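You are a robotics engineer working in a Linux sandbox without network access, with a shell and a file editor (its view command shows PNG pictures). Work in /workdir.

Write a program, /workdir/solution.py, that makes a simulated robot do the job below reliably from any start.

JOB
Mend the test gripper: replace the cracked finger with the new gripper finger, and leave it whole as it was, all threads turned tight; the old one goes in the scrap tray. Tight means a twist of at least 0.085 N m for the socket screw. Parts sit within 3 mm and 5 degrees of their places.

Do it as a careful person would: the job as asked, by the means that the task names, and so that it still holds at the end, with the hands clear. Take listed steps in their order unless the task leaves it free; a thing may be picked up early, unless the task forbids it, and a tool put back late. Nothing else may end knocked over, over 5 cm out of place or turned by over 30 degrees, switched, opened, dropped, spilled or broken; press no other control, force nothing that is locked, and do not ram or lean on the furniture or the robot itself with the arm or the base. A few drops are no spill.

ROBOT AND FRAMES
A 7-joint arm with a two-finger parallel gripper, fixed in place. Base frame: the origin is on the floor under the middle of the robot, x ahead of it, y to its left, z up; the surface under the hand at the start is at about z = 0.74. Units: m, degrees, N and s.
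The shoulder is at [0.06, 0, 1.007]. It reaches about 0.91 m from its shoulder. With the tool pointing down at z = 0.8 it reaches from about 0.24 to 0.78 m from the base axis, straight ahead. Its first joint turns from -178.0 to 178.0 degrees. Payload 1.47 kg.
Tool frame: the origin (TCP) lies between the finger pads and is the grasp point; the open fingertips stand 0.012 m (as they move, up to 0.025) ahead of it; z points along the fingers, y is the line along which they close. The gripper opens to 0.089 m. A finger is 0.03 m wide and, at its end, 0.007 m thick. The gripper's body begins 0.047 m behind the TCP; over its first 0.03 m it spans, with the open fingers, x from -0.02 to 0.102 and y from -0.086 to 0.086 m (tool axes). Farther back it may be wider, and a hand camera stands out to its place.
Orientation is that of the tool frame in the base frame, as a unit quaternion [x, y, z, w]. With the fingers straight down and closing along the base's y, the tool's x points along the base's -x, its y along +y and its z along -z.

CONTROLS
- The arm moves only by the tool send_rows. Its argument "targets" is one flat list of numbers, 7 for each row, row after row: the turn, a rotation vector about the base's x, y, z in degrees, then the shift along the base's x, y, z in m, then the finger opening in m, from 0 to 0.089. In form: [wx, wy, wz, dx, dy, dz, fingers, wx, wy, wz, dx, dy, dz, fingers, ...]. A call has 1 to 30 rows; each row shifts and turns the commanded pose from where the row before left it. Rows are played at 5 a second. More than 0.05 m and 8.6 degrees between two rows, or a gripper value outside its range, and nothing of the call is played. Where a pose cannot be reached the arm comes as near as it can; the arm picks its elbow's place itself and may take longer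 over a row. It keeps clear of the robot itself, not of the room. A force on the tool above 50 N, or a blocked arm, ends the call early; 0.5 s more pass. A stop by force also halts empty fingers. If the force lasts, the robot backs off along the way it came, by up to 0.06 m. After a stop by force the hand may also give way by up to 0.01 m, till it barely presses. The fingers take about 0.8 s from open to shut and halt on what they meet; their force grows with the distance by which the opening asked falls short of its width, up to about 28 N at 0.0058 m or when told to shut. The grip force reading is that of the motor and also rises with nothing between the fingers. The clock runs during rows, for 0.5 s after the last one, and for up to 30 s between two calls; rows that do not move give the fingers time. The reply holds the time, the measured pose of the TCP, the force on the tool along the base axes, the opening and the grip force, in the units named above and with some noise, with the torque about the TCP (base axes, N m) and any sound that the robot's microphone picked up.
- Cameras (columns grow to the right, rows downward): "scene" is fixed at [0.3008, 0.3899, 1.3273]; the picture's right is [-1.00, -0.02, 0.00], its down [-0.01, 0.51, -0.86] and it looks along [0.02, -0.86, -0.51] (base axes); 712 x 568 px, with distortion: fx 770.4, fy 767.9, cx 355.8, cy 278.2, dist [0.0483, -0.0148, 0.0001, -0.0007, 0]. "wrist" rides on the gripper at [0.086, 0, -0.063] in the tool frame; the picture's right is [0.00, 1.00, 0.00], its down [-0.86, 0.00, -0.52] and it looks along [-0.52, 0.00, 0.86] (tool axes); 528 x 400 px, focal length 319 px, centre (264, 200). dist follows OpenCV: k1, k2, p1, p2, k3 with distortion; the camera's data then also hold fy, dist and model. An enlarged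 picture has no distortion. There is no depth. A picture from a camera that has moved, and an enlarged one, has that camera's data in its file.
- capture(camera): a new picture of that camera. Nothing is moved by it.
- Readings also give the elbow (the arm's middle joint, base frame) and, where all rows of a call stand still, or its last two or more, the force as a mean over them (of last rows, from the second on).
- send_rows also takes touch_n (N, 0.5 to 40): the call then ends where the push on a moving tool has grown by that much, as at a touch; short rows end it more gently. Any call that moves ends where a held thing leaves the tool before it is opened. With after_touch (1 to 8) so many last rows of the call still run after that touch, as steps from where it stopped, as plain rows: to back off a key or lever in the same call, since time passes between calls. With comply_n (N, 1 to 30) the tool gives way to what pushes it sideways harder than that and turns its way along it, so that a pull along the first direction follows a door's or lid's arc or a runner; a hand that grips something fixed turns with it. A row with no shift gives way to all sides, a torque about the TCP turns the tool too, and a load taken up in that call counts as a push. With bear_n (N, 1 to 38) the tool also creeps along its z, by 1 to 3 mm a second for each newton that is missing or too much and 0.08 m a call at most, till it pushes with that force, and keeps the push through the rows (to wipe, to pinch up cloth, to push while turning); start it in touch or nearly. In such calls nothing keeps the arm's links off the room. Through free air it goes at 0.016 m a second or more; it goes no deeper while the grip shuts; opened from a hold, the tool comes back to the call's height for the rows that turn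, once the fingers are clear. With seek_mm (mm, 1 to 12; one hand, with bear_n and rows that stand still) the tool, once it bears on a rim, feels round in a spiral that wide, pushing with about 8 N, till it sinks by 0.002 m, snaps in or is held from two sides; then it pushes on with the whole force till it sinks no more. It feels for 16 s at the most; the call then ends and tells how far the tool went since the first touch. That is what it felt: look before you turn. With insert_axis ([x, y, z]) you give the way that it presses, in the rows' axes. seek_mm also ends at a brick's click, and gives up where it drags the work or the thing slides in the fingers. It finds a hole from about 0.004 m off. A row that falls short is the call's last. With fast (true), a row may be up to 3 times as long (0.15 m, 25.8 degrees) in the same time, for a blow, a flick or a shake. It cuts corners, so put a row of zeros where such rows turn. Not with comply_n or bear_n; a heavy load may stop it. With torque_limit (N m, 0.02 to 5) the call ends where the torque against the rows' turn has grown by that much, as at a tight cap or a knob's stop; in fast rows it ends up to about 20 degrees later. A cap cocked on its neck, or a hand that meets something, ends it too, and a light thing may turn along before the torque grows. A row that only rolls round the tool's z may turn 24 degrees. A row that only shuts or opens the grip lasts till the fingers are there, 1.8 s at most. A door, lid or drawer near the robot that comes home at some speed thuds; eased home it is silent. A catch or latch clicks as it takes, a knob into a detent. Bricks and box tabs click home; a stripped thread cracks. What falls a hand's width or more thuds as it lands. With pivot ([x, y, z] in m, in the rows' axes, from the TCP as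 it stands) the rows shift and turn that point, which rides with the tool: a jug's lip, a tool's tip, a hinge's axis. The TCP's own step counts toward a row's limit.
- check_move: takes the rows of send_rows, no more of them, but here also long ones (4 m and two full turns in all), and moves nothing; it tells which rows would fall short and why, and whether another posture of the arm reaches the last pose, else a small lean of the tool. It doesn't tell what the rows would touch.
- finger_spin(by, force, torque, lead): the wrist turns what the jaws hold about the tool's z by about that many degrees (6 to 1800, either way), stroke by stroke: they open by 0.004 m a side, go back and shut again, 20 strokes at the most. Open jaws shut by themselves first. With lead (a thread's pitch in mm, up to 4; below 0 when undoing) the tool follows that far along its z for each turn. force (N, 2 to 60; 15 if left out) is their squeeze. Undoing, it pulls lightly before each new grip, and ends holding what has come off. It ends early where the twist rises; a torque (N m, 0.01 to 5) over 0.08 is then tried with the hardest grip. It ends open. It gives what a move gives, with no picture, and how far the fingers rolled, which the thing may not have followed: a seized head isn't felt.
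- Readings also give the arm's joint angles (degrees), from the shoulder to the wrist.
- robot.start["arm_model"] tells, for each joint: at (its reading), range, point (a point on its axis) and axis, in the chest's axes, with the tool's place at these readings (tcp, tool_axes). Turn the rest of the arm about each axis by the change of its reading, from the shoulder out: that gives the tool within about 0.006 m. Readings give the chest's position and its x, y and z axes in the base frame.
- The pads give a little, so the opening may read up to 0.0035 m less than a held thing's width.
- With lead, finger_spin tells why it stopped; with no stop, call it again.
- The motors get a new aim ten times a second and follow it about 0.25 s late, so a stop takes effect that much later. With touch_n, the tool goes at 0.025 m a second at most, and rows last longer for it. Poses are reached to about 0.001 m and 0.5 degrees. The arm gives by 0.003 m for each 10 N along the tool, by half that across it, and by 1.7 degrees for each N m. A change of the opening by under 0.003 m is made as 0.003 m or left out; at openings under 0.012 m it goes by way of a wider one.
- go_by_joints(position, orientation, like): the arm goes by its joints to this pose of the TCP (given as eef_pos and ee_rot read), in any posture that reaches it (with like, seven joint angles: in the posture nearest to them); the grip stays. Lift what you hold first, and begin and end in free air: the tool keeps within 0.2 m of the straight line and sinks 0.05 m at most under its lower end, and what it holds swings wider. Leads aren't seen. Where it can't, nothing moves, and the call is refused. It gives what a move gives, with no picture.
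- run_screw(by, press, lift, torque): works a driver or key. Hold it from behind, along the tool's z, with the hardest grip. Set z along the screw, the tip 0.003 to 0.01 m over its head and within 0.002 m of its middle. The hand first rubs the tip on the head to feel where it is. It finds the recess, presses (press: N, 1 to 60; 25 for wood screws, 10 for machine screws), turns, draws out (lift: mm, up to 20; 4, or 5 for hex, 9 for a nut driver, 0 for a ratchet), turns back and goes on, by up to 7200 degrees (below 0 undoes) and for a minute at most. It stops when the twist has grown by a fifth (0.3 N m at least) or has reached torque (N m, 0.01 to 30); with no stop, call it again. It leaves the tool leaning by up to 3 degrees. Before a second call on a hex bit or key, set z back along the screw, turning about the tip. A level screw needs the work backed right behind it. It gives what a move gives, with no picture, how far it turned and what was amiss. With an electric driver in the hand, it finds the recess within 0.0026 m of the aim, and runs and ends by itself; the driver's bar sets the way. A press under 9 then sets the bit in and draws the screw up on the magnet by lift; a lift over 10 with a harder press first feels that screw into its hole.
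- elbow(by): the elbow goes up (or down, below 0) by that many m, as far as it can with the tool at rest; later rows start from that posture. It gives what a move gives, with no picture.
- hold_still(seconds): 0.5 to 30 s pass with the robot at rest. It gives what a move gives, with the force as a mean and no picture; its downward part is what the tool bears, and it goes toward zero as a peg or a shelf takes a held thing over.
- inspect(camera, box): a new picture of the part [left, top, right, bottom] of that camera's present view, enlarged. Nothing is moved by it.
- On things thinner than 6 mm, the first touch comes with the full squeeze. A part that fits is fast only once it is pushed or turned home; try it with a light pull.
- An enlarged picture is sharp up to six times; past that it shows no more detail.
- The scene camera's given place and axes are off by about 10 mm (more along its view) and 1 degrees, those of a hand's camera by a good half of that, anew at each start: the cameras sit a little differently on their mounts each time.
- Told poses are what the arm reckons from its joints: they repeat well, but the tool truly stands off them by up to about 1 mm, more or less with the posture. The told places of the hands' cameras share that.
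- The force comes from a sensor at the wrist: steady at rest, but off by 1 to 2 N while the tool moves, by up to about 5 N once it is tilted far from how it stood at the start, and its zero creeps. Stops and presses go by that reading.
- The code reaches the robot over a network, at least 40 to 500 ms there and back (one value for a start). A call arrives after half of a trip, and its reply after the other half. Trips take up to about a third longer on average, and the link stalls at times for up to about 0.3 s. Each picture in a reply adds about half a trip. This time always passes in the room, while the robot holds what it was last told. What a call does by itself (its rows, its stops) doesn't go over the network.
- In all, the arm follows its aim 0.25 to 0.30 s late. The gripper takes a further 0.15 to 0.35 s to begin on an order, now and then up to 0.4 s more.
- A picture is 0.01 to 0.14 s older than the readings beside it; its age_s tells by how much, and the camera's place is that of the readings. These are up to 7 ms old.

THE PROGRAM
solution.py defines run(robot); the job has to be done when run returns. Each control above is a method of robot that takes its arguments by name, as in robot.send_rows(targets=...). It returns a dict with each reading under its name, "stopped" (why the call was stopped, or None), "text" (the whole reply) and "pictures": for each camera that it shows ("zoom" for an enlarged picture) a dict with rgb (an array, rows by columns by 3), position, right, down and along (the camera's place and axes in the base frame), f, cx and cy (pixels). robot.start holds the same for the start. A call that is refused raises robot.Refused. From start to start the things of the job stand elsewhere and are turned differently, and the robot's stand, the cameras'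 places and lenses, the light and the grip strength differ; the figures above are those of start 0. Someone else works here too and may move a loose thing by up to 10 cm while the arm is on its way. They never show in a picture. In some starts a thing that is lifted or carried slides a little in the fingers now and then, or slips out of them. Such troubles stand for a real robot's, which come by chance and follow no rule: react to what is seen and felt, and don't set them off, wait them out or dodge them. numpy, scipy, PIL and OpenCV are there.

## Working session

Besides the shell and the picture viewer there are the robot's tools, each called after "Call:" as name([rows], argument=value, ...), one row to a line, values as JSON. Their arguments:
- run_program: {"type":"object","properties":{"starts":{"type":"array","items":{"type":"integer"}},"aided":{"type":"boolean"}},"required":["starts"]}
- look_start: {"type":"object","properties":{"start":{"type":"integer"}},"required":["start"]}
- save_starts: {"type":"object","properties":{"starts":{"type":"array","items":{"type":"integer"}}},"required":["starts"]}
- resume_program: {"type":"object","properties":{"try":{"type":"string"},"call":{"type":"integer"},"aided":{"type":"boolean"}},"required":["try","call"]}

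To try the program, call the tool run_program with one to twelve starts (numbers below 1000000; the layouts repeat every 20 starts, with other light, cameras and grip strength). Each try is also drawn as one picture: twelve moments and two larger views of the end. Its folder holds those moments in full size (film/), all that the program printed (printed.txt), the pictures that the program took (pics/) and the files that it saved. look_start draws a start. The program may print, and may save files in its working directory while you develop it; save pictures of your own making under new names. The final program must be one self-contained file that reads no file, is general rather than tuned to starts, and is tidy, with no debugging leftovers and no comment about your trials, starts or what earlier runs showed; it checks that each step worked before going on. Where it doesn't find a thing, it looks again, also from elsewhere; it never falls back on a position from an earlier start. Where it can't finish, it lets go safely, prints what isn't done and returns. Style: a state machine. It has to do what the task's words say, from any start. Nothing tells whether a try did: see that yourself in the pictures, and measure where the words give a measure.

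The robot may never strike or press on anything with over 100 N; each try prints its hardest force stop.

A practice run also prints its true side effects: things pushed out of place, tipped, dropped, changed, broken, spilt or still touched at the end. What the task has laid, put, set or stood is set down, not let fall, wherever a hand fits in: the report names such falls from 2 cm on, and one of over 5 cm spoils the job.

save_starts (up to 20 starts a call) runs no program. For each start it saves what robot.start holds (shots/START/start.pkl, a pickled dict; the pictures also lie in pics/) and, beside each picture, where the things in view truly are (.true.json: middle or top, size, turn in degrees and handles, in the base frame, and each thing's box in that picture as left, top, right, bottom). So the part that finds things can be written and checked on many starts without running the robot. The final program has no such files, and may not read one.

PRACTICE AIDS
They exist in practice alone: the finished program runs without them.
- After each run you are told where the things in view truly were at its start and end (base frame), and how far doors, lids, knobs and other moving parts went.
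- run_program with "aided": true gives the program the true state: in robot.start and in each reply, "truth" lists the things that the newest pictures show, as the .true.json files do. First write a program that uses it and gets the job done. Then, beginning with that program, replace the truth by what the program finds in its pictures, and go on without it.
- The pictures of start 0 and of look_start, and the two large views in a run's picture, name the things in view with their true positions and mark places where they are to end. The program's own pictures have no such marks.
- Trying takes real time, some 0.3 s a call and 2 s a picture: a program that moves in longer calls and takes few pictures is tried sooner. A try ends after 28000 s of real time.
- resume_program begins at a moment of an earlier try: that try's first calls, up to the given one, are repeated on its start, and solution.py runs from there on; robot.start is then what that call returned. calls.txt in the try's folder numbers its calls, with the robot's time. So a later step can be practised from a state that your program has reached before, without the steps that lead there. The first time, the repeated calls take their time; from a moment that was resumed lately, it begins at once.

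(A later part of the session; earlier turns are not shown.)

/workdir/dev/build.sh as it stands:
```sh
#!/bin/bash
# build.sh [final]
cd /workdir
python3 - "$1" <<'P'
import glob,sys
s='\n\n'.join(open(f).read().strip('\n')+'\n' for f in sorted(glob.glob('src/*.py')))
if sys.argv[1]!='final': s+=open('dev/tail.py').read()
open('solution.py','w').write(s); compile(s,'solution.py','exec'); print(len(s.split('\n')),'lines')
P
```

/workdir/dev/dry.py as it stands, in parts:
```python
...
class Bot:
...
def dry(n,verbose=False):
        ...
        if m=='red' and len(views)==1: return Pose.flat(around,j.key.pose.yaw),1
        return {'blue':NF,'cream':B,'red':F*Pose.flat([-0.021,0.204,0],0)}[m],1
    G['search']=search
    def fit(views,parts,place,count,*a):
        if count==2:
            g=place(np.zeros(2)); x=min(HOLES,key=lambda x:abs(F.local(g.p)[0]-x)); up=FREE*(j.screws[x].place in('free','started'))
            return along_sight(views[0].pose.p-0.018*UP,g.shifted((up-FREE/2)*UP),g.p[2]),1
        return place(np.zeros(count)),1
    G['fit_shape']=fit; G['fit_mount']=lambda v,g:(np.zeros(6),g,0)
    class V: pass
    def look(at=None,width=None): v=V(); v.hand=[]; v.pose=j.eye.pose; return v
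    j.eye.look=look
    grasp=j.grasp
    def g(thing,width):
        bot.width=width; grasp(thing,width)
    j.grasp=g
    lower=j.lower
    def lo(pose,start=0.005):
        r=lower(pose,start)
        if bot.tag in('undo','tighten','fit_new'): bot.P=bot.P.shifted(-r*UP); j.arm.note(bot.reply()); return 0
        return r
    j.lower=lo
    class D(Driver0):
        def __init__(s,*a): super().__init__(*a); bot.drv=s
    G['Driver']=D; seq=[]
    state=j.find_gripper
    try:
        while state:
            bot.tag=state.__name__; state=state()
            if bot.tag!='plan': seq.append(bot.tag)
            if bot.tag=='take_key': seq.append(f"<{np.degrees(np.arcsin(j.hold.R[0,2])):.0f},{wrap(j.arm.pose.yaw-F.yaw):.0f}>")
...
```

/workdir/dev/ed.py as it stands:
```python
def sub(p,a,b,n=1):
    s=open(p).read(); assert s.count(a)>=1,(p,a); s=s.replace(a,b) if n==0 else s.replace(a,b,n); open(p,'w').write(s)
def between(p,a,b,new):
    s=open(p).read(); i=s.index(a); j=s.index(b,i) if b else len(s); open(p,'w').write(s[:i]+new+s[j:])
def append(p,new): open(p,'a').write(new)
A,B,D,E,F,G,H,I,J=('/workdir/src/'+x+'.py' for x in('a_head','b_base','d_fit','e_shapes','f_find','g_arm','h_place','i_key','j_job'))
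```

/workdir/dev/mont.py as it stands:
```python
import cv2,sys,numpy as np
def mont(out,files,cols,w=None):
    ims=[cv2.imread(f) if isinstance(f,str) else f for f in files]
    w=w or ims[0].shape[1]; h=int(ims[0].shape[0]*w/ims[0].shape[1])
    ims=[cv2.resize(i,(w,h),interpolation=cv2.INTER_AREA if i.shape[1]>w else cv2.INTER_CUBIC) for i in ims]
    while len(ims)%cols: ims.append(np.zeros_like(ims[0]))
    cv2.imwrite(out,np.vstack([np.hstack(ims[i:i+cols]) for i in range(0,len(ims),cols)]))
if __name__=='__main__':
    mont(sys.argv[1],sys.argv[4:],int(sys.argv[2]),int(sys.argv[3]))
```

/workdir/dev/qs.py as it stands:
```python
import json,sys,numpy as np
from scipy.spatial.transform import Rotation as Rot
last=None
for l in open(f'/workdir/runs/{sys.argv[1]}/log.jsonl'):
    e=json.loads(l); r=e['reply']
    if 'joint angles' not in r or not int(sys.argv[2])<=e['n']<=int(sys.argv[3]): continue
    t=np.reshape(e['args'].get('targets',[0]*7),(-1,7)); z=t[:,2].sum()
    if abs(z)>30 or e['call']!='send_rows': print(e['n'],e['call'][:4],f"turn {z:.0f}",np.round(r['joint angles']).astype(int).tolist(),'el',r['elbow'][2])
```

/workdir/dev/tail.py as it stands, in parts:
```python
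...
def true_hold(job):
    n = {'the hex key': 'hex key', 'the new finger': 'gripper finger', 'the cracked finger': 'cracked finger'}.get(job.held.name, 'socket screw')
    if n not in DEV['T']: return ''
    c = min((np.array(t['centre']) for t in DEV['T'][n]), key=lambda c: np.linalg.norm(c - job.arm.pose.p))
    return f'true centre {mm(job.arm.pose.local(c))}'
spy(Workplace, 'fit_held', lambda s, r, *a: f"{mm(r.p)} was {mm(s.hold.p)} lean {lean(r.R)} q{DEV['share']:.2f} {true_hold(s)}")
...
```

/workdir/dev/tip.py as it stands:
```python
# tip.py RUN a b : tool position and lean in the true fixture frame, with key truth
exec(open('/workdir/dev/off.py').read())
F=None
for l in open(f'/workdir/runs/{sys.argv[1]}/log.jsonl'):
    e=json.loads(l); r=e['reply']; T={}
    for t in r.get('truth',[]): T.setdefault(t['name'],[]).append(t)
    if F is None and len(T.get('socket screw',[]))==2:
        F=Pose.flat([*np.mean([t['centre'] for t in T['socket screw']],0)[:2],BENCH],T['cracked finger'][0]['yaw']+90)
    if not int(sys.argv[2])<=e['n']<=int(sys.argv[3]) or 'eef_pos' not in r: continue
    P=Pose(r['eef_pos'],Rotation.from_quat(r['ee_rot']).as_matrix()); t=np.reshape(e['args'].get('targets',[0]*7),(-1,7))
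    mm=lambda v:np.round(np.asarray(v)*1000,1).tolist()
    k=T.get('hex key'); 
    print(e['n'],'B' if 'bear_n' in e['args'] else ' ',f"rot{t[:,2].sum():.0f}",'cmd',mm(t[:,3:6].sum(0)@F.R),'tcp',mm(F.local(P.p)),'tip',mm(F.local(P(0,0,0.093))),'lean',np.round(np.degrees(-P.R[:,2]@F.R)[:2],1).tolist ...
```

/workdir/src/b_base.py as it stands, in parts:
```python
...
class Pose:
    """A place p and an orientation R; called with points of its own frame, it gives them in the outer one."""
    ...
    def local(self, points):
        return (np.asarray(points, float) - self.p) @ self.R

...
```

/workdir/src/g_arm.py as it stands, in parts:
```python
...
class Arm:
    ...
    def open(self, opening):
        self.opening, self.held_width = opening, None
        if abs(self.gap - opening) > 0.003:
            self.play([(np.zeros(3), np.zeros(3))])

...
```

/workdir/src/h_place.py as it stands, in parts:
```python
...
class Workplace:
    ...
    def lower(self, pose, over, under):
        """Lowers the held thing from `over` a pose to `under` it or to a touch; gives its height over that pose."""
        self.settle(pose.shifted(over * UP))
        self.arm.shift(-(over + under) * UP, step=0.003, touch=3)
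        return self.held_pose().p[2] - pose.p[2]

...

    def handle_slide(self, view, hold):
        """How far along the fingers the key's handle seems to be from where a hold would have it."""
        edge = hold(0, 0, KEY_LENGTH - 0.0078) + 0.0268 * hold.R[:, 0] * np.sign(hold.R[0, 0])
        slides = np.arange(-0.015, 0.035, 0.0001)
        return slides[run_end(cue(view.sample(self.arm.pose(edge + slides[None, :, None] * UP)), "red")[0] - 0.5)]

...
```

```bash
cd /workdir; python3 - <<'E'
exec(open('/workdir/dev/ed.py').read())
P='/workdir/dev/dry.py'
sub(P,"    def lo(pose,start=0.005):\n        r=lower(pose,start)","    def lo(pose,*a):\n        r=lower(pose,*a)")
sub(P,"    j.lower=lo\n","    j.lower=lo; j.see_held_key=j.check_handle=lambda:None\n")
sub(P,"if bot.tag in('undo','tighten','fit_new'):","if bot.tag=='fit_new' or a[0]==0.008:")
sub(P,"            g=place(np.zeros(2)); x=min","            g=place(np.zeros(2))\n            if j.held: return g,1\n            x=min")
sub(P,"G['fit_shape']=fit;","G['fit_shape']=fit; G['fit_best']=lambda v,p,pl,*a:fit(v,p,pl[len(pl)//2] if len(pl)!=27 else pl[10],*a);")
E
dev/build.sh; python3 dev/dry.py 1 4 10 15
```

```text
1588 lines
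1 t752 <10,-7> <10,-7> finish [] 0 []
4 t748 <15,0> <15,0> finish [] 0 []
10 t708 <0,0> <0,0> finish [] 0 []
15 t723 turn_new <[-0.12 -0.13],60> <0,-3> <0,-3> finish [] 0 []
```

Call:
run_program(starts=[1,2,3,4,5,6,7,9,10,11], aided=true)

```text
start 1: the program ran to its end; ended at 754 s after 529 calls; force stops 0; side effects: none; picture: runs/015_start1/film.png
truly, at the start (base frame, m): gripper finger middle [0.332, 0.534, 0.75], turned -96.0 degrees; socket screw middle [0.214, 0.639, 0.773], turned 0.0 degrees; socket screw middle [0.214, 0.613, 0.773], turned 0.0 degrees; cracked finger middle [0.212, 0.589, 0.778], turned 0.0 degrees; scrap top [0.01, 0.605, 0.744], turned 0.0 degrees; hex key middle [0.36, 0.664, 0.797], turned -7.0 degrees; scrap tray middle [0.01, 0.605, 0.754], turned 0.0 degrees
truly, at the end (base frame, m): gripper finger middle [0.332, 0.534, 0.75], turned -96.0 degrees; socket screw middle [0.215, 0.639, 0.778], turned -36.0 degrees; socket screw middle [0.357, 0.528, 0.75], turned -120.0 degrees; cracked finger middle [0.212, 0.589, 0.778], turned 0.0 degrees; scrap top [0.01, 0.605, 0.744], turned 0.0 degrees; hex key middle [0.359, 0.666, 0.797], turned 172.0 degrees; tool block middle [0.334, 0.668, 0.756], turned -7.0 degrees; scrap tray middle [0.01, 0.605, 0.754], turned 0.0 degrees; leaflet middle [0.268, 0.922, 0.873], turned 12.0 degrees
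undo: the key slid in the fingers
undo: the key slid in the fingers
undo: the key slid in the fingers
undo: the key slid in the fingers
insert_screw: the front screw did not go into the new finger
insert_screw: the front screw did not go into the new finger
insert_screw: the front screw did not go into the new finger
insert_screw: the front screw did not go into the new finger
insert_screw: the front screw did not go into the new finger
insert_screw: the front screw did not go into the new finger
insert_screw: the front screw did not go into the new finger
insert_screw: the front screw did not go into the new finger
not done: the cracked finger is not in the scrap tray
not done: the new finger is not fitted
not done: the front screw is not tight in the new finger
not done: the rear screw is not tight in the new finger
t 754.0 calls 529

start 2: the program ran to its end; ended at 392 s after 200 calls; force stops 0; side effects: none; picture: runs/015_start2/film.png
truly, at the start (base frame, m): gripper finger middle [0.43, 0.16, 0.75], turned 113.0 degrees; socket screw middle [0.426, 0.336, 0.773], turned -45.0 degrees; socket screw middle [0.408, 0.317, 0.773], turned -45.0 degrees; cracked finger middle [0.389, 0.302, 0.778], turned -45.0 degrees; scrap top [0.258, 0.456, 0.744], turned -45.0 degrees; hex key middle [0.572, 0.228, 0.797], turned -14.0 degrees; tool block middle [0.548, 0.235, 0.756], turned -14.0 degrees; scrap tray middle [0.258, 0.456, 0.754], turned -45.0 degrees
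truly, at the end (base frame, m): gripper finger middle [0.37, 0.18, 0.75], turned -135.0 degrees; socket screw middle [0.427, 0.336, 0.778], turned 105.0 degrees; socket screw middle [0.408, 0.318, 0.778], turned 130.0 degrees; cracked finger middle [0.389, 0.302, 0.778], turned -45.0 degrees; scrap top [0.258, 0.456, 0.744], turned -45.0 degrees; hex key middle [0.361, 0.323, 0.799], turned 152.0 degrees; tool block middle [0.548, 0.235, 0.756], turned -15.0 degrees; scrap tray middle [0.258, 0.456, 0.754], turned -45.0 degrees; leaflet middle [0.618, 0.587, 0.873], turned -44.0 degrees
stow_key: the key slid in the fingers
stow_key: the key slid in the fingers
stow_key: it slipped out of the fingers
not done: the cracked finger is not in the scrap tray
not done: the new finger is not fitted
not done: the front screw is not tight in the new finger
not done: the rear screw is not tight in the new finger
not done: the hex key is not back in its block
t 391.4 calls 200

start 3: the program ran to its end; ended at 787 s after 391 calls; force stops 0; side effects: none; picture: runs/015_start3/film.png
truly, at the start (base frame, m): gripper finger middle [0.458, 0.197, 0.75], turned 26.0 degrees; socket screw middle [0.497, 0.407, 0.773], turned -45.0 degrees; socket screw middle [0.479, 0.388, 0.773], turned -45.0 degrees; cracked finger middle [0.46, 0.373, 0.778], turned -45.0 degrees; scrap top [0.329, 0.527, 0.744], turned -45.0 degrees; scrap tray middle [0.329, 0.527, 0.754], turned -45.0 degrees; hex key middle [0.648, 0.274, 0.797], turned -34.0 degrees; tool block middle [0.628, 0.29, 0.756], turned -34.0 degrees
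truly, at the end (base frame, m): gripper finger middle [0.46, 0.373, 0.778], turned -44.0 degrees; socket screw middle [0.497, 0.407, 0.773], turned 95.0 degrees; socket screw middle [0.479, 0.388, 0.773], turned 77.0 degrees; cracked finger middle [0.329, 0.529, 0.754], turned -45.0 degrees; scrap top [0.329, 0.527, 0.744], turned -45.0 degrees; hex key middle [0.649, 0.273, 0.797], turned -34.0 degrees; tool block middle [0.628, 0.29, 0.756], turned -34.0 degrees; scrap tray middle [0.329, 0.527, 0.754], turned -45.0 degrees; leaflet middle [0.61, 0.662, 0.873], turned -42.0 degrees
done
t 787.0 calls 391

start 4: the program ran to its end; ended at 480 s after 269 calls; force stops 0; side effects: none; picture: runs/015_start4/film.png
truly, at the start (base frame, m): gripper finger middle [0.171, -0.567, 0.75], turned 162.0 degrees; socket screw middle [0.336, -0.497, 0.773], turned -135.0 degrees; socket screw middle [0.317, -0.479, 0.773], turned -135.0 degrees; cracked finger middle [0.302, -0.46, 0.778], turned -135.0 degrees; scrap top [0.456, -0.329, 0.744], turned -135.0 degrees; plug-in relay middle [0.548, -0.187, 0.758], turned -135.0 degrees; motor driver middle [0.513, -0.11, 0.753], turned -135.0 degrees; scrap tray middle [0.456, -0.329, 0.754], turned -135.0 degrees; plug-in relay middle [0.596, -0.236, 0.758], turned -135.0 degrees; motor driver middle [0.562, -0.06, 0.755], turned -135.0 degrees; processor card middle [0.651, -0.3, 0.776], turned -135.0 degrees; card stand middle [0.653, -0.302, 0.748], turned -135.0 degrees; motor driver middle [0.612, -0.011, 0.753], turned -135.0 degrees; motor driver middle [0.661, 0.039, 0.755], turned -135.0 degrees
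truly, at the end (base frame, m): gripper finger middle [0.171, -0.567, 0.75], turned 162.0 degrees; socket screw middle [0.336, -0.497, 0.778], turned 168.0 degrees; socket screw middle [0.317, -0.479, 0.778], turned 164.0 degrees; cracked finger middle [0.302, -0.46, 0.778], turned -135.0 degrees; scrap top [0.456, -0.329, 0.744], turned -135.0 degrees; hex key middle [0.314, -0.707, 0.797], turned 44.0 degrees; tool block middle [0.333, -0.689, 0.756], turned -136.0 degrees; leaflet middle [0.626, -0.672, 0.873], turned -134.0 degrees; scrap tray middle [0.456, -0.329, 0.754], turned -135.0 degrees
undo: the key slid in the fingers
undo: the hex key cannot be made out in the hand
undo: the key slid in the fingers
undo: the key slid in the fingers
undo: the key slid in the fingers
stow_key: the key slid in the fingers
stow_key: the key slid in the fingers
stow_key: the key slid in the fingers
stow_key: the key slid in the fingers
stow_key: the key slid in the fingers
stow_key: the block is out of reach
stow_key: the block is out of reach
stow_key: the block is out of reach
give_up: a pose was out of reach
not done: the cracked finger is not in the scrap tray
not done: the new finger is not fitted
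not done: the front screw is not tight in the new finger
not done: the rear screw is not tight in the new finger
not done: the hex key is not back in its block
t 479.6 calls 269

start 5: the program ran to its end; ended at 282 s after 182 calls; force stops 0; side effects: none; picture: runs/015_start5/film.png
truly, at the start (base frame, m): gripper finger middle [0.475, 0.235, 0.75], turned -126.0 degrees; socket screw middle [0.426, 0.407, 0.773], turned -45.0 degrees; socket screw middle [0.408, 0.388, 0.773], turned -45.0 degrees; cracked finger middle [0.389, 0.373, 0.778], turned -45.0 degrees; scrap top [0.258, 0.527, 0.744], turned -45.0 degrees; hex key middle [0.536, 0.279, 0.797], turned -41.0 degrees; tool block middle [0.517, 0.297, 0.756], turned -41.0 degrees; leaflet middle [0.646, 0.539, 0.873], turned -43.0 degrees
truly, at the end (base frame, m): gripper finger middle [0.475, 0.188, 0.75], turned -104.0 degrees; socket screw middle [0.426, 0.407, 0.773], turned -45.0 degrees; socket screw middle [0.408, 0.388, 0.778], turned -69.0 degrees; cracked finger middle [0.389, 0.373, 0.778], turned -45.0 degrees; scrap top [0.258, 0.527, 0.744], turned -45.0 degrees; hex key middle [0.414, 0.4, 0.829], turned 45.0 degrees; tool block middle [0.517, 0.297, 0.756], turned -42.0 degrees; leaflet middle [0.646, 0.539, 0.873], turned -43.0 degrees; scrap tray middle [0.258, 0.527, 0.754], turned -45.0 degrees; processor card middle [0.229, 0.722, 0.776], turned -45.0 degrees; plug-in relay middle [0.165, 0.667, 0.758], turned -45.0 degrees; plug-in relay middle [0.117, 0.619, 0.758], turned -45.0 degrees; card stand middle [0.231, 0.723, 0.748], turned -45.0 degrees
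undo: the key slid in the fingers
undo: the key's tip was not where it seemed
undo: the key's tip was not where it seemed
undo: the key's tip was not where it seemed
undo: the key's tip was not where it seemed
undo: the key's tip was not where it seemed
undo: the key's tip was not where it seemed
undo: the key's tip was not where it seemed
not done: the cracked finger is not in the scrap tray
not done: the new finger is not fitted
not done: the front screw is not tight in the new finger
not done: the rear screw is not tight in the new finger
not done: the hex key is not back in its block
t 282.2 calls 182

start 6: the program ran to its end; ended at 461 s after 268 calls; force stops 0; side effects: none; picture: runs/015_start6/film.png
truly, at the start (base frame, m): gripper finger middle [0.474, 0.246, 0.75], turned -57.0 degrees; socket screw middle [0.462, 0.442, 0.773], turned -45.0 degrees; socket screw middle [0.443, 0.424, 0.773], turned -45.0 degrees; cracked finger middle [0.425, 0.408, 0.778], turned -45.0 degrees; scrap top [0.293, 0.562, 0.744], turned -45.0 degrees; motor driver middle [0.074, 0.619, 0.753], turned -45.0 degrees; motor driver middle [0.025, 0.668, 0.755], turned -45.0 degrees; plug-in relay middle [0.152, 0.654, 0.758], turned -45.0 degrees; motor driver middle [-0.025, 0.718, 0.753], turned -45.0 degrees; plug-in relay middle [0.2, 0.702, 0.758], turned -45.0 degrees; motor driver middle [-0.074, 0.767, 0.755], turned -45.0 degrees; scrap tray middle [0.293, 0.562, 0.754], turned -45.0 degrees; processor card middle [0.265, 0.757, 0.776], turned -45.0 degrees
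truly, at the end (base frame, m): gripper finger middle [0.488, 0.243, 0.75], turned -14.0 degrees; socket screw middle [0.461, 0.442, 0.778], turned -62.0 degrees; socket screw middle [0.443, 0.423, 0.778], turned -70.0 degrees; cracked finger middle [0.425, 0.408, 0.778], turned -45.0 degrees; scrap top [0.293, 0.562, 0.744], turned -45.0 degrees; hex key middle [0.579, 0.337, 0.797], turned -48.0 degrees; tool block middle [0.56, 0.358, 0.756], turned -49.0 degrees; leaflet middle [0.616, 0.619, 0.873], turned -46.0 degrees; scrap tray middle [0.293, 0.562, 0.754], turned -45.0 degrees
undo: the key slid in the fingers
stow_key: the key slid in the fingers
stow_key: the key slid in the fingers
stow_key: the key slid in the fingers
stow_key: the key slid in the fingers
stow_key: the key slid in the fingers
stow_key: the key slid in the fingers
stow_key: the key slid in the fingers
stow_key: the key slid in the fingers
not done: the cracked finger is not in the scrap tray
not done: the new finger is not fitted
not done: the front screw is not tight in the new finger
not done: the rear screw is not tight in the new finger
not done: the hex key is not back in its block
t 461.2 calls 268

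start 7: the program ran to its end; ended at 677 s after 393 calls; force stops 0; side effects: none; picture: runs/015_start7/film.png
truly, at the start (base frame, m): gripper finger middle [0.118, -0.479, 0.75], turned -153.0 degrees; socket screw middle [0.301, -0.462, 0.773], turned -135.0 degrees; socket screw middle [0.282, -0.443, 0.773], turned -135.0 degrees; cracked finger middle [0.267, -0.425, 0.778], turned -135.0 degrees; scrap top [0.421, -0.293, 0.744], turned -135.0 degrees; hex key middle [0.224, -0.644, 0.797], turned -117.0 degrees; tool block middle [0.238, -0.622, 0.756], turned -117.0 degrees; scrap tray middle [0.421, -0.293, 0.754], turned -135.0 degrees
truly, at the end (base frame, m): gripper finger middle [0.266, -0.424, 0.778], turned -135.0 degrees; socket screw middle [0.301, -0.462, 0.773], turned -175.0 degrees; socket screw middle [0.282, -0.443, 0.773], turned -179.0 degrees; cracked finger middle [0.421, -0.295, 0.754], turned -135.0 degrees; scrap top [0.421, -0.293, 0.744], turned -135.0 degrees; hex key middle [0.224, -0.647, 0.797], turned -118.0 degrees; scrap tray middle [0.421, -0.293, 0.754], turned -135.0 degrees; tool block middle [0.238, -0.622, 0.756], turned -117.0 degrees; leaflet middle [0.576, -0.56, 0.873], turned -143.0 degrees
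done
t 677.3 calls 393

start 9: the program ran to its end; ended at 264 s after 127 calls; force stops 0; side effects: none; picture: runs/015_start9/film.png
truly, at the start (base frame, m): gripper finger middle [0.575, 0.046, 0.75], turned -171.0 degrees; socket screw middle [0.568, 0.265, 0.773], turned -45.0 degrees; socket screw middle [0.549, 0.247, 0.773], turned -45.0 degrees; cracked finger middle [0.531, 0.232, 0.778], turned -45.0 degrees; scrap top [0.4, 0.385, 0.744], turned -45.0 degrees; motor driver middle [0.18, 0.442, 0.753], turned -45.0 degrees; plug-in relay middle [0.258, 0.477, 0.758], turned -45.0 degrees; motor driver middle [0.131, 0.491, 0.755], turned -45.0 degrees; plug-in relay middle [0.306, 0.525, 0.758], turned -45.0 degrees; scrap tray middle [0.4, 0.385, 0.754], turned -45.0 degrees; processor card middle [0.371, 0.58, 0.776], turned -45.0 degrees; card stand middle [0.373, 0.582, 0.748], turned -45.0 degrees
truly, at the end (base frame, m): gripper finger middle [0.575, 0.046, 0.75], turned -171.0 degrees; socket screw middle [0.568, 0.265, 0.773], turned -45.0 degrees; socket screw middle [0.549, 0.247, 0.773], turned -45.0 degrees; cracked finger middle [0.531, 0.232, 0.778], turned -45.0 degrees; scrap top [0.4, 0.385, 0.744], turned -45.0 degrees; hex key middle [0.585, 0.292, 0.8], turned -58.0 degrees; tool block middle [0.706, 0.194, 0.756], turned -35.0 degrees; leaflet middle [0.788, 0.391, 0.873], turned -59.0 degrees; scrap tray middle [0.4, 0.385, 0.754], turned -45.0 degrees; processor card middle [0.371, 0.58, 0.776], turned -45.0 degrees
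undo: the key slid in the fingers
undo: the key slid in the fingers
undo: the key slid in the fingers
undo: the key slid in the fingers
undo: the key slid in the fingers
undo: the key slid in the fingers
undo: it slipped out of the fingers
not done: the cracked finger is not in the scrap tray
not done: the new finger is not fitted
not done: the front screw is not tight in the new finger
not done: the rear screw is not tight in the new finger
not done: the hex key is not back in its block
t 264.3 calls 127

start 10: the program ran to its end; ended at 925 s after 576 calls; force stops 0; side effects: none; picture: runs/015_start10/film.png
truly, at the start (base frame, m): gripper finger middle [0.094, -0.467, 0.75], turned 85.0 degrees; socket screw middle [0.23, -0.462, 0.773], turned -135.0 degrees; socket screw middle [0.211, -0.443, 0.773], turned -135.0 degrees; cracked finger middle [0.196, -0.425, 0.778], turned -135.0 degrees; scrap top [0.35, -0.294, 0.744], turned -135.0 degrees; plug-in relay middle [0.442, -0.152, 0.758], turned -135.0 degrees; plug-in relay middle [0.49, -0.2, 0.758], turned -135.0 degrees; motor driver middle [0.407, -0.074, 0.753], turned -135.0 degrees; processor card middle [0.545, -0.265, 0.776], turned -135.0 degrees; motor driver middle [0.456, -0.025, 0.755], turned -135.0 degrees; card stand middle [0.547, -0.267, 0.748], turned -135.0 degrees; scrap tray middle [0.35, -0.294, 0.754], turned -135.0 degrees; motor driver middle [0.506, 0.025, 0.753], turned -135.0 degrees; motor driver middle [0.555, 0.074, 0.755], turned -135.0 degrees; motor driver middle [0.605, 0.124, 0.755], turned -135.0 degrees; leaflet middle [0.826, -0.247, 0.873], turned -135.0 degrees
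truly, at the end (base frame, m): gripper finger middle [0.196, -0.425, 0.778], turned -135.0 degrees; socket screw middle [0.23, -0.462, 0.773], turned -160.0 degrees; socket screw middle [0.211, -0.443, 0.773], turned 164.0 degrees; cracked finger middle [0.352, -0.294, 0.754], turned -135.0 degrees; scrap top [0.35, -0.294, 0.744], turned -135.0 degrees; scrap tray middle [0.35, -0.294, 0.754], turned -135.0 degrees; leaflet middle [0.347, -0.665, 0.873], turned -146.0 degrees
undo: the key slid in the fingers
undo: the key slid in the fingers
undo: the key slid in the fingers
undo: the key slid in the fingers
undo: the key slid in the fingers
insert_screw: the front screw cannot be made out in the hand
insert_screw: the front screw cannot be made out in the hand
fit_new: the new finger did not go into its channel
fit_new: the new finger slid in the hand
fit_new: the new finger did not go into its channel
fit_new: the new finger slid in the hand
tighten: the key slid in the fingers
tighten: the key slid in the fingers
tighten: the key slid in the fingers
done
t 924.8 calls 576

start 11: the program ran to its end; ended at 820 s after 423 calls; force stops 0; side effects: none; picture: runs/015_start11/film.png
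truly, at the start (base frame, m): gripper finger middle [0.167, -0.515, 0.75], turned -1.0 degrees; socket screw middle [0.406, -0.497, 0.773], turned -135.0 degrees; socket screw middle [0.388, -0.479, 0.773], turned -135.0 degrees; cracked finger middle [0.373, -0.46, 0.778], turned -135.0 degrees; scrap top [0.527, -0.329, 0.744], turned -135.0 degrees; hex key middle [0.327, -0.646, 0.797], turned -125.0 degrees; scrap tray middle [0.527, -0.329, 0.754], turned -135.0 degrees; tool block middle [0.344, -0.626, 0.756], turned -125.0 degrees
truly, at the end (base frame, m): gripper finger middle [0.373, -0.46, 0.778], turned -135.0 degrees; socket screw middle [0.406, -0.497, 0.773], turned -16.0 degrees; socket screw middle [0.388, -0.479, 0.773], turned -14.0 degrees; cracked finger middle [0.529, -0.33, 0.754], turned -135.0 degrees; scrap top [0.527, -0.329, 0.744], turned -135.0 degrees; hex key middle [0.329, -0.645, 0.797], turned -126.0 degrees; tool block middle [0.344, -0.626, 0.756], turned -125.0 degrees; scrap tray middle [0.527, -0.329, 0.754], turned -135.0 degrees; leaflet middle [0.676, -0.658, 0.873], turned -129.0 degrees
undo: the key slid in the fingers
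undo: the key slid in the fingers
tighten: the key slid in the fingers
done
t 819.9 calls 423
```

```bash
cd /workdir; for s in 6 4 9; do echo == $s; grep -E "handle_slide|fit_held|!!|lower|touched" runs/015_start$s/notes.txt | sed -e 's/    / /; s/handle_slide/hs/; s/true centre/tc/; s/Trouble the key//; s/ t[0-9]*\]/]/' | cut -c1-110 | head -44 | tr '\n' ' ' | sed 's/!!/\n!!/g'; echo; done
```

```text
== 6
[51] hs 1.3 [52] fit_held [0.5, -0.3, 94.4] was [0.1, 0.0, 93.4] lean [-0.4, -0.0] q0.85 tc [0.4, 0.4, 42.6] [57] lower -1.1 [57] touched_at [1.1, -0.3, 93.3] [61] hs -1.2 [61] 
!!  slid in the fingers [64] hs 0.2 [65] fit_held [1.2, -0.5, 93.7] was [1.1, -0.3, 93.3] lean [-0.4, -0.0] q0.87 tc [0.1, -0.0, 42.2] [68] lower -0.6 [68] touched_at [1.5, -0.5, 93.1] [72] hs -0.4 [123] hs -0.4 [124] fit_held [0.5, -0.2, 92.3] was [0.2, 0.5, 92.5] lean [-0.1, 0.2] q0.59 tc [-0.5, 0.0, 41.3] [127] lower 0.3 [127] touched_at [0.4, -0.2, 92.6] [131] hs -0.1 [176] hs 1.7 [177] fit_held [-0.3, -0.5, 93.2] was [-0.3, -0.6, 92.3] lean [0.3, -0.0] q0.91 tc [-0.5, -0.2, 41.4] [180] lower -0.4 [180] touched_at [-0.1, -0.5, 92.8] [184] hs -1.9 [184] 
!!  slid in the fingers [186] hs 0.8 [187] fit_held [-0.1, -0.8, 93.0] was [-0.1, -0.5, 92.8] lean [0.3, -0.0] q0.95 tc [-0.1, -0.2, 41.3] [190] lower -0.3 [190] touched_at [0.0, -0.8, 92.7] [194] hs -1.6 [194] 
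!!  slid in the fingers [196] hs 0.8 [197] fit_held [-0.2, -0.9, 92.9] was [0.0, -0.8, 92.7] lean [0.4, -0.0] q0.95 tc [-0.2, -0.3, 41.5] [201] lower -0.3 [201] touched_at [-0.0, -0.9, 92.6] [205] hs -2.1 [205] 
!!  slid in the fingers [207] hs 0.4 [208] fit_held [-0.6, -0.8, 92.2] was [-0.0, -0.9, 92.6] lean [0.7, -0.1] q0.96 tc [-0.5, 0.0, 41.1] [215] lower 0.5 [215] touched_at [-0.9, -0.8, 92.7] [219] hs -1.7 [219] 
!!  slid in the fingers [221] hs 0.4 [222] fit_held [-0.4, -0.8, 92.7] was [-0.9, -0.8, 92.7] lean [0.3, -0.1] q0.95 tc [-0.8, -0.4, 41.6] [227] lower 0.1 [227] touched_at [-0.4, -0.8, 92.8] 
== 4
[39] hs 0.7 [40] fit_held [-15.6, 0.6, 92.3] was [-16.7, 0.7, 91.3] lean [9.2, -0.2] q0.95 tc [-5.7, -0.2, 40.9] [45] lower -1.6 [45] touched_at [-14.5, 0.6, 90.8] [49] hs -1.2 [49] 
!!  slid in the fingers [52] hs 0.1 [53] 
!! Trouble the hex key cannot be made out in the hand [55] hs -0.3 [56] fit_held [-15.4, -0.0, 90.4] was [-14.5, 0.6, 90.8] lean [9.7, -0.0] q0.89 tc [-6.4, -0.5, 40.3] [59] lower 0.1 [59] touched_at [-15.5, -0.0, 90.5] [63] hs -0.4 [112] hs 1.0 [113] fit_held [-0.5, -0.1, 93.9] was [-0.1, 0.0, 93.0] lean [0.1, -0.1] q0.99 tc [0.6, 0.1, 42.5] [116] lower -0.5 [116] touched_at [-0.2, -0.1, 93.4] [120] hs -1.2 [120] 
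!!  slid in the fingers [123] hs 4.0 [124] fit_held [-0.2, -0.1, 97.5] was [-0.2, -0.1, 93.4] lean [0.0, -0.1] q0.99 tc [1.0, -0.4, 46.3] [127] lower -0.3 [127] touched_at [-0.1, -0.1, 97.2] [131] hs 5.9 [131] 
!!  slid in the fingers [134] hs 13.0 [135] fit_held [0.1, -0.1, 110.1] was [-0.1, -0.1, 97.2] lean [-0.4, -0.1] q0.89 tc [0.5, -0.7, 58.8] [140] lower -0.8 [140] touched_at [0.6, -0.1, 109.3] [144] hs -1.8 [144] 
!!  slid in the fingers [147] hs -0.3 [148] fit_held [0.0, -0.5, 109.6] was [0.6, -0.1, 109.3] lean [-0.4, 0.0] q0.96 tc [0.6, -0.9, 58.3] [155] lower -0.3 [155] touched_at [0.2, -0.5, 109.3] [159] hs -0.1 [217] hs 1.4 [218] fit_held [-23.5, -0.3, 90.3] was [-23.9, -0.4, 88.9] lean [14.6, 0.1] q0.98 tc [-9.1, -0.5, 40.8] [222] lower -0.8 [222] touched_at [-23.0, -0.4, 89.6] [226] hs -1.1 [226] 
!!  slid in the fingers [228] hs 0.3 [229] fit_held [-23.0, -0.1, 89.5] was [-23.0, -0.4, 89.6] lean [14.6, 0.1] q0.92 tc [-9.5, -0.1, 40.0] 
== 9
[39] hs -0.5 [40] fit_held [-0.2, -0.6, 93.0] was [0.6, -0.4, 92.8] lean [0.2, 0.1] q0.79 tc [-0.3, -0.2, 41.9] [45] lower -0.7 [45] touched_at [0.2, -0.6, 92.3] [49] hs 4.3 [49] 
!!  slid in the fingers [52] hs 4.4 [53] fit_held [0.2, -0.1, 96.8] was [0.2, -0.6, 92.3] lean [0.1, 0.0] q0.88 tc [-0.1, -0.1, 45.5] [60] lower -0.3 [60] touched_at [0.3, -0.1, 96.5] [64] hs 4.4 [64] 
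!!  slid in the fingers [67] hs 5.3 [68] fit_held [-0.5, -0.0, 102.6] was [0.3, -0.1, 96.5] lean [0.3, -0.0] q0.78 tc [0.5, -0.2, 50.8] [71] lower 4.0 [71] touched_at [-2.5, 0.1, 106.6] [75] hs 4.0 [75] 
!!  slid in the fingers [78] hs 3.9 [79] fit_held [-2.1, 0.0, 110.5] was [-2.5, 0.1, 106.6] lean [-0.2, -0.0] q0.91 tc [-0.3, -0.0, 56.0] [82] lower -3.7 [82] touched_at [-0.3, -0.0, 106.8] [86] hs -0.8 [86] 
!!  slid in the fingers [89] hs 1.7 [90] fit_held [-1.1, 0.0, 108.0] was [-0.3, -0.0, 106.8] lean [0.1, -0.0] q0.88 tc [-0.1, -0.0, 55.6] [97] lower -1.3 [97] touched_at [-0.5, 0.0, 106.7] [101] hs 4.7 [101] 
!!  slid in the fingers [104] hs 6.2 [105] fit_held [-0.6, -0.1, 113.0] was [-0.5, 0.0, 106.7] lean [-0.1, 0.0] q0.93 tc [-0.2, -0.4, 60.5] [108] lower -1.1 [108] touched_at [-0.1, -0.1, 111.9] [112] hs 1.9 [112] 
!!  slid in the fingers [115] hs 12.3 [116] fit_held [-0.9, 0.5, 123.1] was [-0.1, -0.1, 111.9] lean [0.1, -0.1] q0.93 tc [0.4, 0.1, 70.8] [123] lower -1.5 [123] touched_at [-0.2, 0.4, 121.6] [126] 
!! Dropped it slipped out of the fingers 
```

```bash
cd /workdir; cat > dev/slides.py <<'E'
# lists true slides of held things
exec(open('/workdir/dev/off.py').read())
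for run in sorted(glob.glob(f'/workdir/runs/{sys.argv[1]}*')):
    last=None; out=[]; t0=0; tp=0; held=0
    for l in open(run+'/log.jsonl'):
        e=json.loads(l); r=e['reply']
        if 'eef_pos' not in r: continue
        P=Pose(r['eef_pos'],Rotation.from_quat(r['ee_rot']).as_matrix()); g=r['finger_gap']; tg=e['args'].get('targets',[1]*7)
        name={16:'hex key',15:'hex key',20:'finger',10:'screw',9:'screw'}.get(round(g*1000)) if tg[-1]==0 else None
        if 'left the tool' in r['text']: out.append(f"DROP[{e['n']} {e['tag']} +{r['t']-t0:.0f}s]")
        c=[(P.local(t['centre']),t) for t in r.get('truth',[]) if name and name in t['name']]
        if not name: last=None
        elif c:
            c,t=min(c,key=lambda c:np.linalg.norm(c[0]))
            if last is None: t0=r['t']
            elif np.linalg.norm(c-last)>0.0025 and np.linalg.norm(c)<0.1:
                rows=np.reshape(tg,(-1,7)); out.append(f"{name[-3:]}[{e['n']} +{tp-t0:.0f}..{r['t']-t0:.0f}s {np.round((c-last)*1000).astype(int)[::2]} t{t['tilt']}]")
            if np.linalg.norm(c)<0.1: last=c
        tp=r['t']
    print(run.split('/')[-1],' '.join(out))
E
python3 dev/slides.py 015
```

```text
015_start1 
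015_start10 key[162 +49..56s [-2  1] t0] key[518 +66..70s [2 1] t1]
015_start11 
015_start2 key[178 +4..6s [0 4] t1] key[186 +16..20s [0 6] t0] DROP[199 stow_key +37s]
015_start3 
015_start4 key[47 +13..19s [-3 -1] t1] key[121 +24..30s [0 4] t0] key[130 +45..48s [0 7] t0] key[132 +48..55s [0 6] t0] key[142 +65..72s [-2  0] t0] key[254 +54..58s [-1  7] t3]
015_start5 key[62 +20..22s [1 7] t0]
015_start6 
015_start7 
015_start9 key[47 +14..21s [0 3] t0] key[62 +44..51s [-1  4] t0] key[70 +67..68s [0 6] t0] key[99 +127..134s [0 5] t0] key[110 +153..160s [-1  3] t0] key[113 +163..170s [-1  7] t0] DROP[126 undo +192s]
```

```bash
cd /workdir; f(){ sed -e 's/    / /; s/handle_slide/hs/; s/true centre/tc/; s/ t[0-9]*\]/]/' | cut -c1-150; }; echo == 5; awk -F'[][ ]' '$2>=55 && $2<=150' runs/015_start5/notes.txt | f | grep -v "stroke\|see_standing" | head -40; echo == 1; grep -A22 -m1 TAKE_SCREW runs/015_start1/notes.txt | f; echo == 10;  grep -A200 -m1 TAKE_SCREW runs/015_start10/notes.txt | f | grep -v "sight_s" | head -75
```

```text
== 5
[59] lower -1.0
[59] touched_at [-0.1, -0.6, 92.8]
[63] hs 7.7
[63] !! Trouble the key slid in the fingers
[63] UNDO
[66] hs 6.9
[67] fit_held [-0.4, -0.4, 100.7] was [-0.1, -0.6, 92.8] lean [0.0, -0.1] q0.94 tc [1.1, -0.7, 48.3]
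[72] lower -0.9
[72] touched_at [0.0, -0.5, 99.8]
[76] hs 0.6
[78] aim [-13.3, -0.2, 44.0] q1.00
[82] swing (75,) stiff False tip [1.0, 0.3, -3.5] F[-1.3, 1.4, 4.0]
[84] swing (255.0,) stiff False tip [0.4, 0.3, -3.0] F[1.1, -0.4, 2.5]
[123] UNDO
[125] hs 10.8
[126] fit_held [-5.7, 0.1, 102.7] was [-0.3, 0.1, 92.5] lean [3.1, 0.0] q0.63 tc [3.4, -0.1, 41.4]
[132] lower -8.8
[133] !! Trouble the key's tip was not where it seemed
[133] UNDO
[135] hs -0.9
[136] fit_held [-5.6, -0.1, 102.0] was [-5.7, 0.1, 102.7] lean [3.0, 0.1] q0.67 tc [3.2, -0.9, 41.8]
[139] lower -8.7
[140] !! Trouble the key's tip was not where it seemed
[140] UNDO
[142] hs 0.5
[143] fit_held [-5.8, -0.1, 102.8] was [-5.6, -0.1, 102.0] lean [3.0, 0.1] q0.68 tc [3.9, -0.3, 42.1]
[146] lower -9.0
[147] !! Trouble the key's tip was not where it seemed
[147] UNDO
[149] hs 0.1
[150] fit_held [-5.9, -0.4, 103.6] was [-5.8, -0.1, 102.8] lean [2.9, 0.2] q0.68 tc [3.4, -0.9, 42.1]
== 1
[214] TAKE_SCREW
[218] sight_screws [[[-0.5, -2.0], [-0.1, 2.4]], [[-0.0, -2.4], [0.4, 2.0]]]
[218] measure_screws [[0.1, 0.2, 4.9], [-0.2, -0.2, 5.0]]  yaw 90.11
[224] INSERT_SCREW
[227] fit_held [-9.3, 0.0, 36.1] was [-3.1, -0.0, 36.0] lean [-0.6, -0.0] q0.64 tc [-1.7, -0.5, 26.1]
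[228] confirm the new finger [-98.7, -154.0, 0.0] y-96.3 q0.83
[232] lower 0.2
[232] touched_at [-9.5, 0.0, 36.4]
[235] lower -0.2
[240] lower -0.2
[244] lower -0.3
[247] lower -0.2
[251] lower -0.4
[255] lower -0.4
[259] lower -0.4
[261] !! Trouble the front screw did not go into the new finger
[261] INSERT_SCREW
[264] fit_held [-10.4, 0.1, 36.4] was [-9.5, 0.0, 36.4] lean [-1.0, -0.0] q0.63 tc [-2.8, 0.1, 24.9]
[265] confirm the new finger [-98.9, -154.1, 0.0] y-96.0 q0.88
[269] lower -0.1
[269] touched_at [-10.3, 0.1, 36.3]
[272] lower -0.4
[275] lower -0.3
== 10
[244] TAKE_SCREW
[248] measure_screws [[-0.3, -0.4, 4.5], [-0.3, -0.6, 4.6]]  yaw -44.74
[254] INSERT_SCREW
[257] !! Trouble the front screw cannot be made out in the hand
[257] INSERT_SCREW
[260] !! Trouble the front screw cannot be made out in the hand
[260] INSERT_SCREW
[263] fit_held [-4.3, -0.3, 36.4] was [-3.2, 0.0, 36.4] lean [2.2, -0.1] q0.79 tc [-3.0, -0.6, 25.8]
[264] confirm the new finger [-110.6, -120.8, 0.0] y-140.1 q0.86
[271] lower -10.4
[273] TAKE_SCREW
[277] measure_screws [[-0.3, -0.5, 4.9]]  yaw -44.74
[282] INSERT_SCREW
[285] fit_held [1.5, -0.3, 36.1] was [2.6, 0.0, 35.8] lean [2.3, 0.1] q0.78 tc [2.3, -0.2, 25.3]
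[286] confirm the new finger [-110.6, -121.2, 0.0] y-140.3 q0.93
[289] lower -10.2
[291] TAKE_OLD
[296] SCRAP_OLD
[298] confirm the scrap tray [-19.3, 205.6, 0.0] y179.6 q0.89
[300] fit_held [40.2, 0.1, 29.8] was [40.8, 0.0, 29.0] lean [0.8, -0.0] q0.95 tc [3.1, -1.9, 19.3]
[304] TAKE_NEW
[306] confirm the new finger [-110.0, -121.3, 0.0] y-140.0 q0.87
[310] FIT_NEW
[313] fit_held [41.9, 0.1, 30.3] was [41.2, 0.0, 28.8] lean [-0.6, -0.2] q0.74 tc [4.0, -2.4, 19.9]
[316] lower 5.4
[319] lower 6.4
[323] lower 5.5
[329] lower 6.0
[336] lower 7.5
[337] !! Trouble the new finger did not go into its channel
[337] FIT_NEW
[340] fit_held [42.1, -0.1, 33.8] was [41.2, 0.0, 28.8] lean [3.9, -0.2] q0.72 tc [5.1, -1.7, 20.4]
[344] !! Trouble the new finger slid in the hand
[344] TAKE_NEW
[346] confirm the new finger [-72.7, -99.8, 0.0] y0.5 q0.86
[350] FIT_NEW
[353] fit_held [41.2, 0.0, 29.4] was [41.0, 0.0, 29.2] lean [-0.2, -0.3] q0.74 tc [3.1, -2.3, 19.0]
[360] lower 1.9
[366] lower 10.1
[372] lower 12.6
[375] lower 8.0
[378] lower 9.9
[379] !! Trouble the new finger did not go into its channel
[379] FIT_NEW
[382] fit_held [40.5, 0.0, 34.5] was [41.0, 0.0, 29.2] lean [5.4, -0.3] q0.70 tc [4.2, -1.5, 18.8]
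[386] !! Trouble the new finger slid in the hand
[386] TAKE_NEW
[388] confirm the new finger [-71.8, -100.8, 0.0] y-0.5 q0.79
[392] FIT_NEW
[395] fit_held [41.8, 0.4, 29.2] was [41.1, -0.0, 28.8] lean [-1.2, 0.0] q0.71 tc [3.9, -1.9, 18.9]
[398] lower 1.6
[402] lower 0.3
[409] measure_screws [[0.1, -0.3, 4.5], [0.0, -0.5, 4.5]]  yaw -44.74
[409] TAKE_KEY
[412] confirm the key's block [60.9, -131.6, 0.0] y-93.3 q0.81
[413] see_standing_key lean [-2.7, -0.5] s0.98 q0.94 true tilt 3
[418] TIGHTEN
[420] hs -1.0
[421] fit_held [0.1, 0.5, 92.8] was [-0.0, 0.8, 92.7] lean [-0.1, 0.1] q0.84 tc [-0.5, -0.4, 42.1]
[424] lower 0.1
[424] touched_at [0.0, 0.5, 92.9]
[427] hs -0.6
[429] aim [-13.6, -0.5, 48.5] q0.87
[432] swing (75,) stiff False tip [0.5, 0.0, -4.0] F[1.7, 0.4, 2.8]
[434] swing (255.0,) stiff False tip [0.1, 0.5, -5.2] F[1.9, 0.9, 3.0]
[438] see_standing_key lean [-0.4, -1.7] s0.94 q0.90 true tilt 2
[441] stroke stiff False turned 595 tip [-0.2, 0.5, -1.0] F[0.4, 2.5, 3.1] T0.0
[445] see_standing_key lean [0.2, 0.2] s0.95 q0.81 true tilt 0
[449] stroke stiff False turned 952 tip [0.0, 0.5, -0.8] F[0.6, 1.0, 1.2] T-0.01
[453] see_standing_key lean [0.4, 0.5] s0.95 q0.84 true tilt 0
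[457] stroke stiff False turned 1311 tip [-0.5, 0.7, -0.5] F[0.5, 0.3, 2.2] T-0.02
[461] see_standing_key lean [0.4, 0.1] s0.94 q0.92 true tilt 0
[464] stroke stiff True turned 1571 tip [0.7, 0.6, -0.5] F[0.7, -0.2, 0.9] T0.0
[467] do_up T0.2
[469] TIGHTEN
```

```bash
cd /workdir; python3 dev/fv.py 015_start5 4 390 125 126 015_start1:226 227 015_start10:256 257 312 313; python3 dev/tip.py 015_start5 112 126 | cut -c1-175;  W=30 python3 dev/lg.py 015_start10 314 323 @gripper | cut -c1-220
```

```text
113   rot0 cmd [-0.6, 1.0, -28.5] tcp [-12.9, -1.6, 137.3] tip [-12.5, -1.6, 44.3] lean [-0.3, -0.0] y-169 F [0.1, -0.0, 0.1] ([-13.1, -0.4, 95.0], 0)
114   rot0 cmd [0.0, 0.0, 0.0] tcp [-13.3, -1.3, 137.4] tip [-12.9, -1.2, 44.4] lean [-0.3, -0.0] y-169 F [0.4, 0.1, 0.1] ([-13.1, -0.4, 95.0], 0)
115 B rot354 cmd [0.0, 0.0, 0.0] tcp [-12.9, -0.8, 137.9] tip [-12.5, -0.7, 44.9] lean [-0.3, -0.0] y-175 F [0.4, -0.1, 2.6] ([-13.1, -0.4, 96.0], 0)
116   rot0 cmd [0.0, 0.0, 0.0] tcp [-13.5, -0.8, 137.0] tip [-13.4, -0.6, 44.0] lean [-0.0, -0.1] y-175 F [0.4, 0.5, 0.0] ([-15.9, -0.4, 96.0], 3)
117   rot-0 cmd [0.3, -0.6, 30.6] tcp [-13.2, -1.6, 167.5] tip [-13.2, -1.5, 74.5] lean [-0.0, -0.1] y-175 F [0.0, 0.0, 0.2] ([-15.9, -0.4, 96.0], 3)
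118   rot-353 cmd [0.0, 0.0, 0.0] tcp [-12.7, -1.7, 167.7] tip [-12.7, -1.5, 74.7] lean [-0.0, -0.1] y-168 F [0.3, -0.0, -0.3] ([-15.9, -0.4, 96.0], 3)
120   rot-0 cmd [-0.0, 0.2, -29.7] tcp [-13.3, -1.8, 137.6] tip [-13.1, -1.7, 44.6] lean [-0.1, -0.1] y-168 F [0.7, 0.7, 0.0] ([-15.9, -0.4, 96.0], 3)
121   rot0 cmd [0.0, 0.0, 0.0] tcp [-13.4, -1.7, 137.6] tip [-13.2, -1.6, 44.6] lean [-0.1, -0.1] y-168 F [0.7, 0.8, -0.1] ([-16.6, -1.1, 96.0], 4)
122 B rot355 cmd [0.0, 0.0, 0.0] tcp [-12.4, -0.9, 137.6] tip [-12.7, -0.8, 44.6] lean [0.2, -0.1] y-172 F [-0.4, 0.3, 5.3] ([-15.9, -0.4, 96.0], 4)
123   rot-0 cmd [0.0, 0.0, 16.0] tcp [-12.9, -1.8, 151.8] tip [-13.2, -1.7, 58.8] lean [0.2, -0.1] y-173 F [0.1, 0.4, -0.5] ([-15.9, -1.8, 110.0], 4)
124   rot-97 cmd [13.2, -38.7, 10.7] tcp [-0.1, -40.4, 162.4] tip [-0.5, -40.8, 69.4] lean [0.3, 0.2] y90 F [0.4, 0.3, -0.3] ([-0.4, -37.1, 121.0], 4)
314 fit_new t548.4 r5  p[191.9, -423.6, 832.2] y-45 F[-0.1, 0.0, -1.2] T[0.0, -0.01, 0.0] g20.1 |gripp [4, -2, 19] y-134 t0 
315 fit_new t549.4 r2  p[191.5, -423.4, 809.2] y-45 F[0.2, 0.0, -1.1] T[0.01, 0.02, 0.0] g20.1 |gripp [4, -1, 19] y-135 t0 
316 fit_new t550.8 r6 touc=3 p[191.4, -423.0, 802.5] y-45 F[0.0, -0.1, -1.7] T[0.06, -0.01, -0.01] g20.1 |gripp [4, -1, 19] y-134 t1 stopped in row 4: the force on
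317 fit_new t551.7 r1  p[191.4, -423.9, 804.6] y-45 F[1.2, -0.8, -7.5] T[0.19, 0.18, 0.01] g20.1 |gripp [4, -2, 20] y-134 t4 
318 fit_new t552.5 r1  p[191.2, -422.4, 812.0] y-45 F[-0.1, -0.2, -1.5] T[0.04, 0.0, -0.02] g20.1 |gripp [4, -2, 19] y-134 t3 
319 fit_new t553.9 r6 touc=3 p[191.9, -422.5, 803.3] y-45 F[-0.3, -0.4, -1.5] T[0.02, -0.03, -0.02] g20.1 |gripp [4, -2, 19] y-135 t4 stopped in row 4: the force on
320 fit_new t554.7 r1  p[191.4, -422.9, 809.2] y-45 F[0.0, 0.0, -0.8] T[0.0, 0.03, -0.01] g20.1 |gripp [5, -2, 19] y-135 t4 
321 fit_new t555.5 r1  p[190.9, -422.5, 809.6] y-45 F[0.0, -0.2, -1.3] T[0.03, 0.01, -0.01] g20.1 |gripp [4, -2, 20] y-135 t5 
322 fit_new t556.3 r1  p[190.0, -423.8, 809.3] y-45 F[0.0, 0.1, -1.2] T[-0.01, 0.0, -0.02] g20.1 |gripp [4, -2, 19] y-135 t5 
323 fit_new t557.8 r6 touc=3 p[190.8, -423.3, 802.3] y-45 F[2.0, 0.8, -1.1] T[-0.04, -0.08, 0.06] g20.1 |gripp [4, -2, 19] y-134 t3 stopped in row 5: the force on
```

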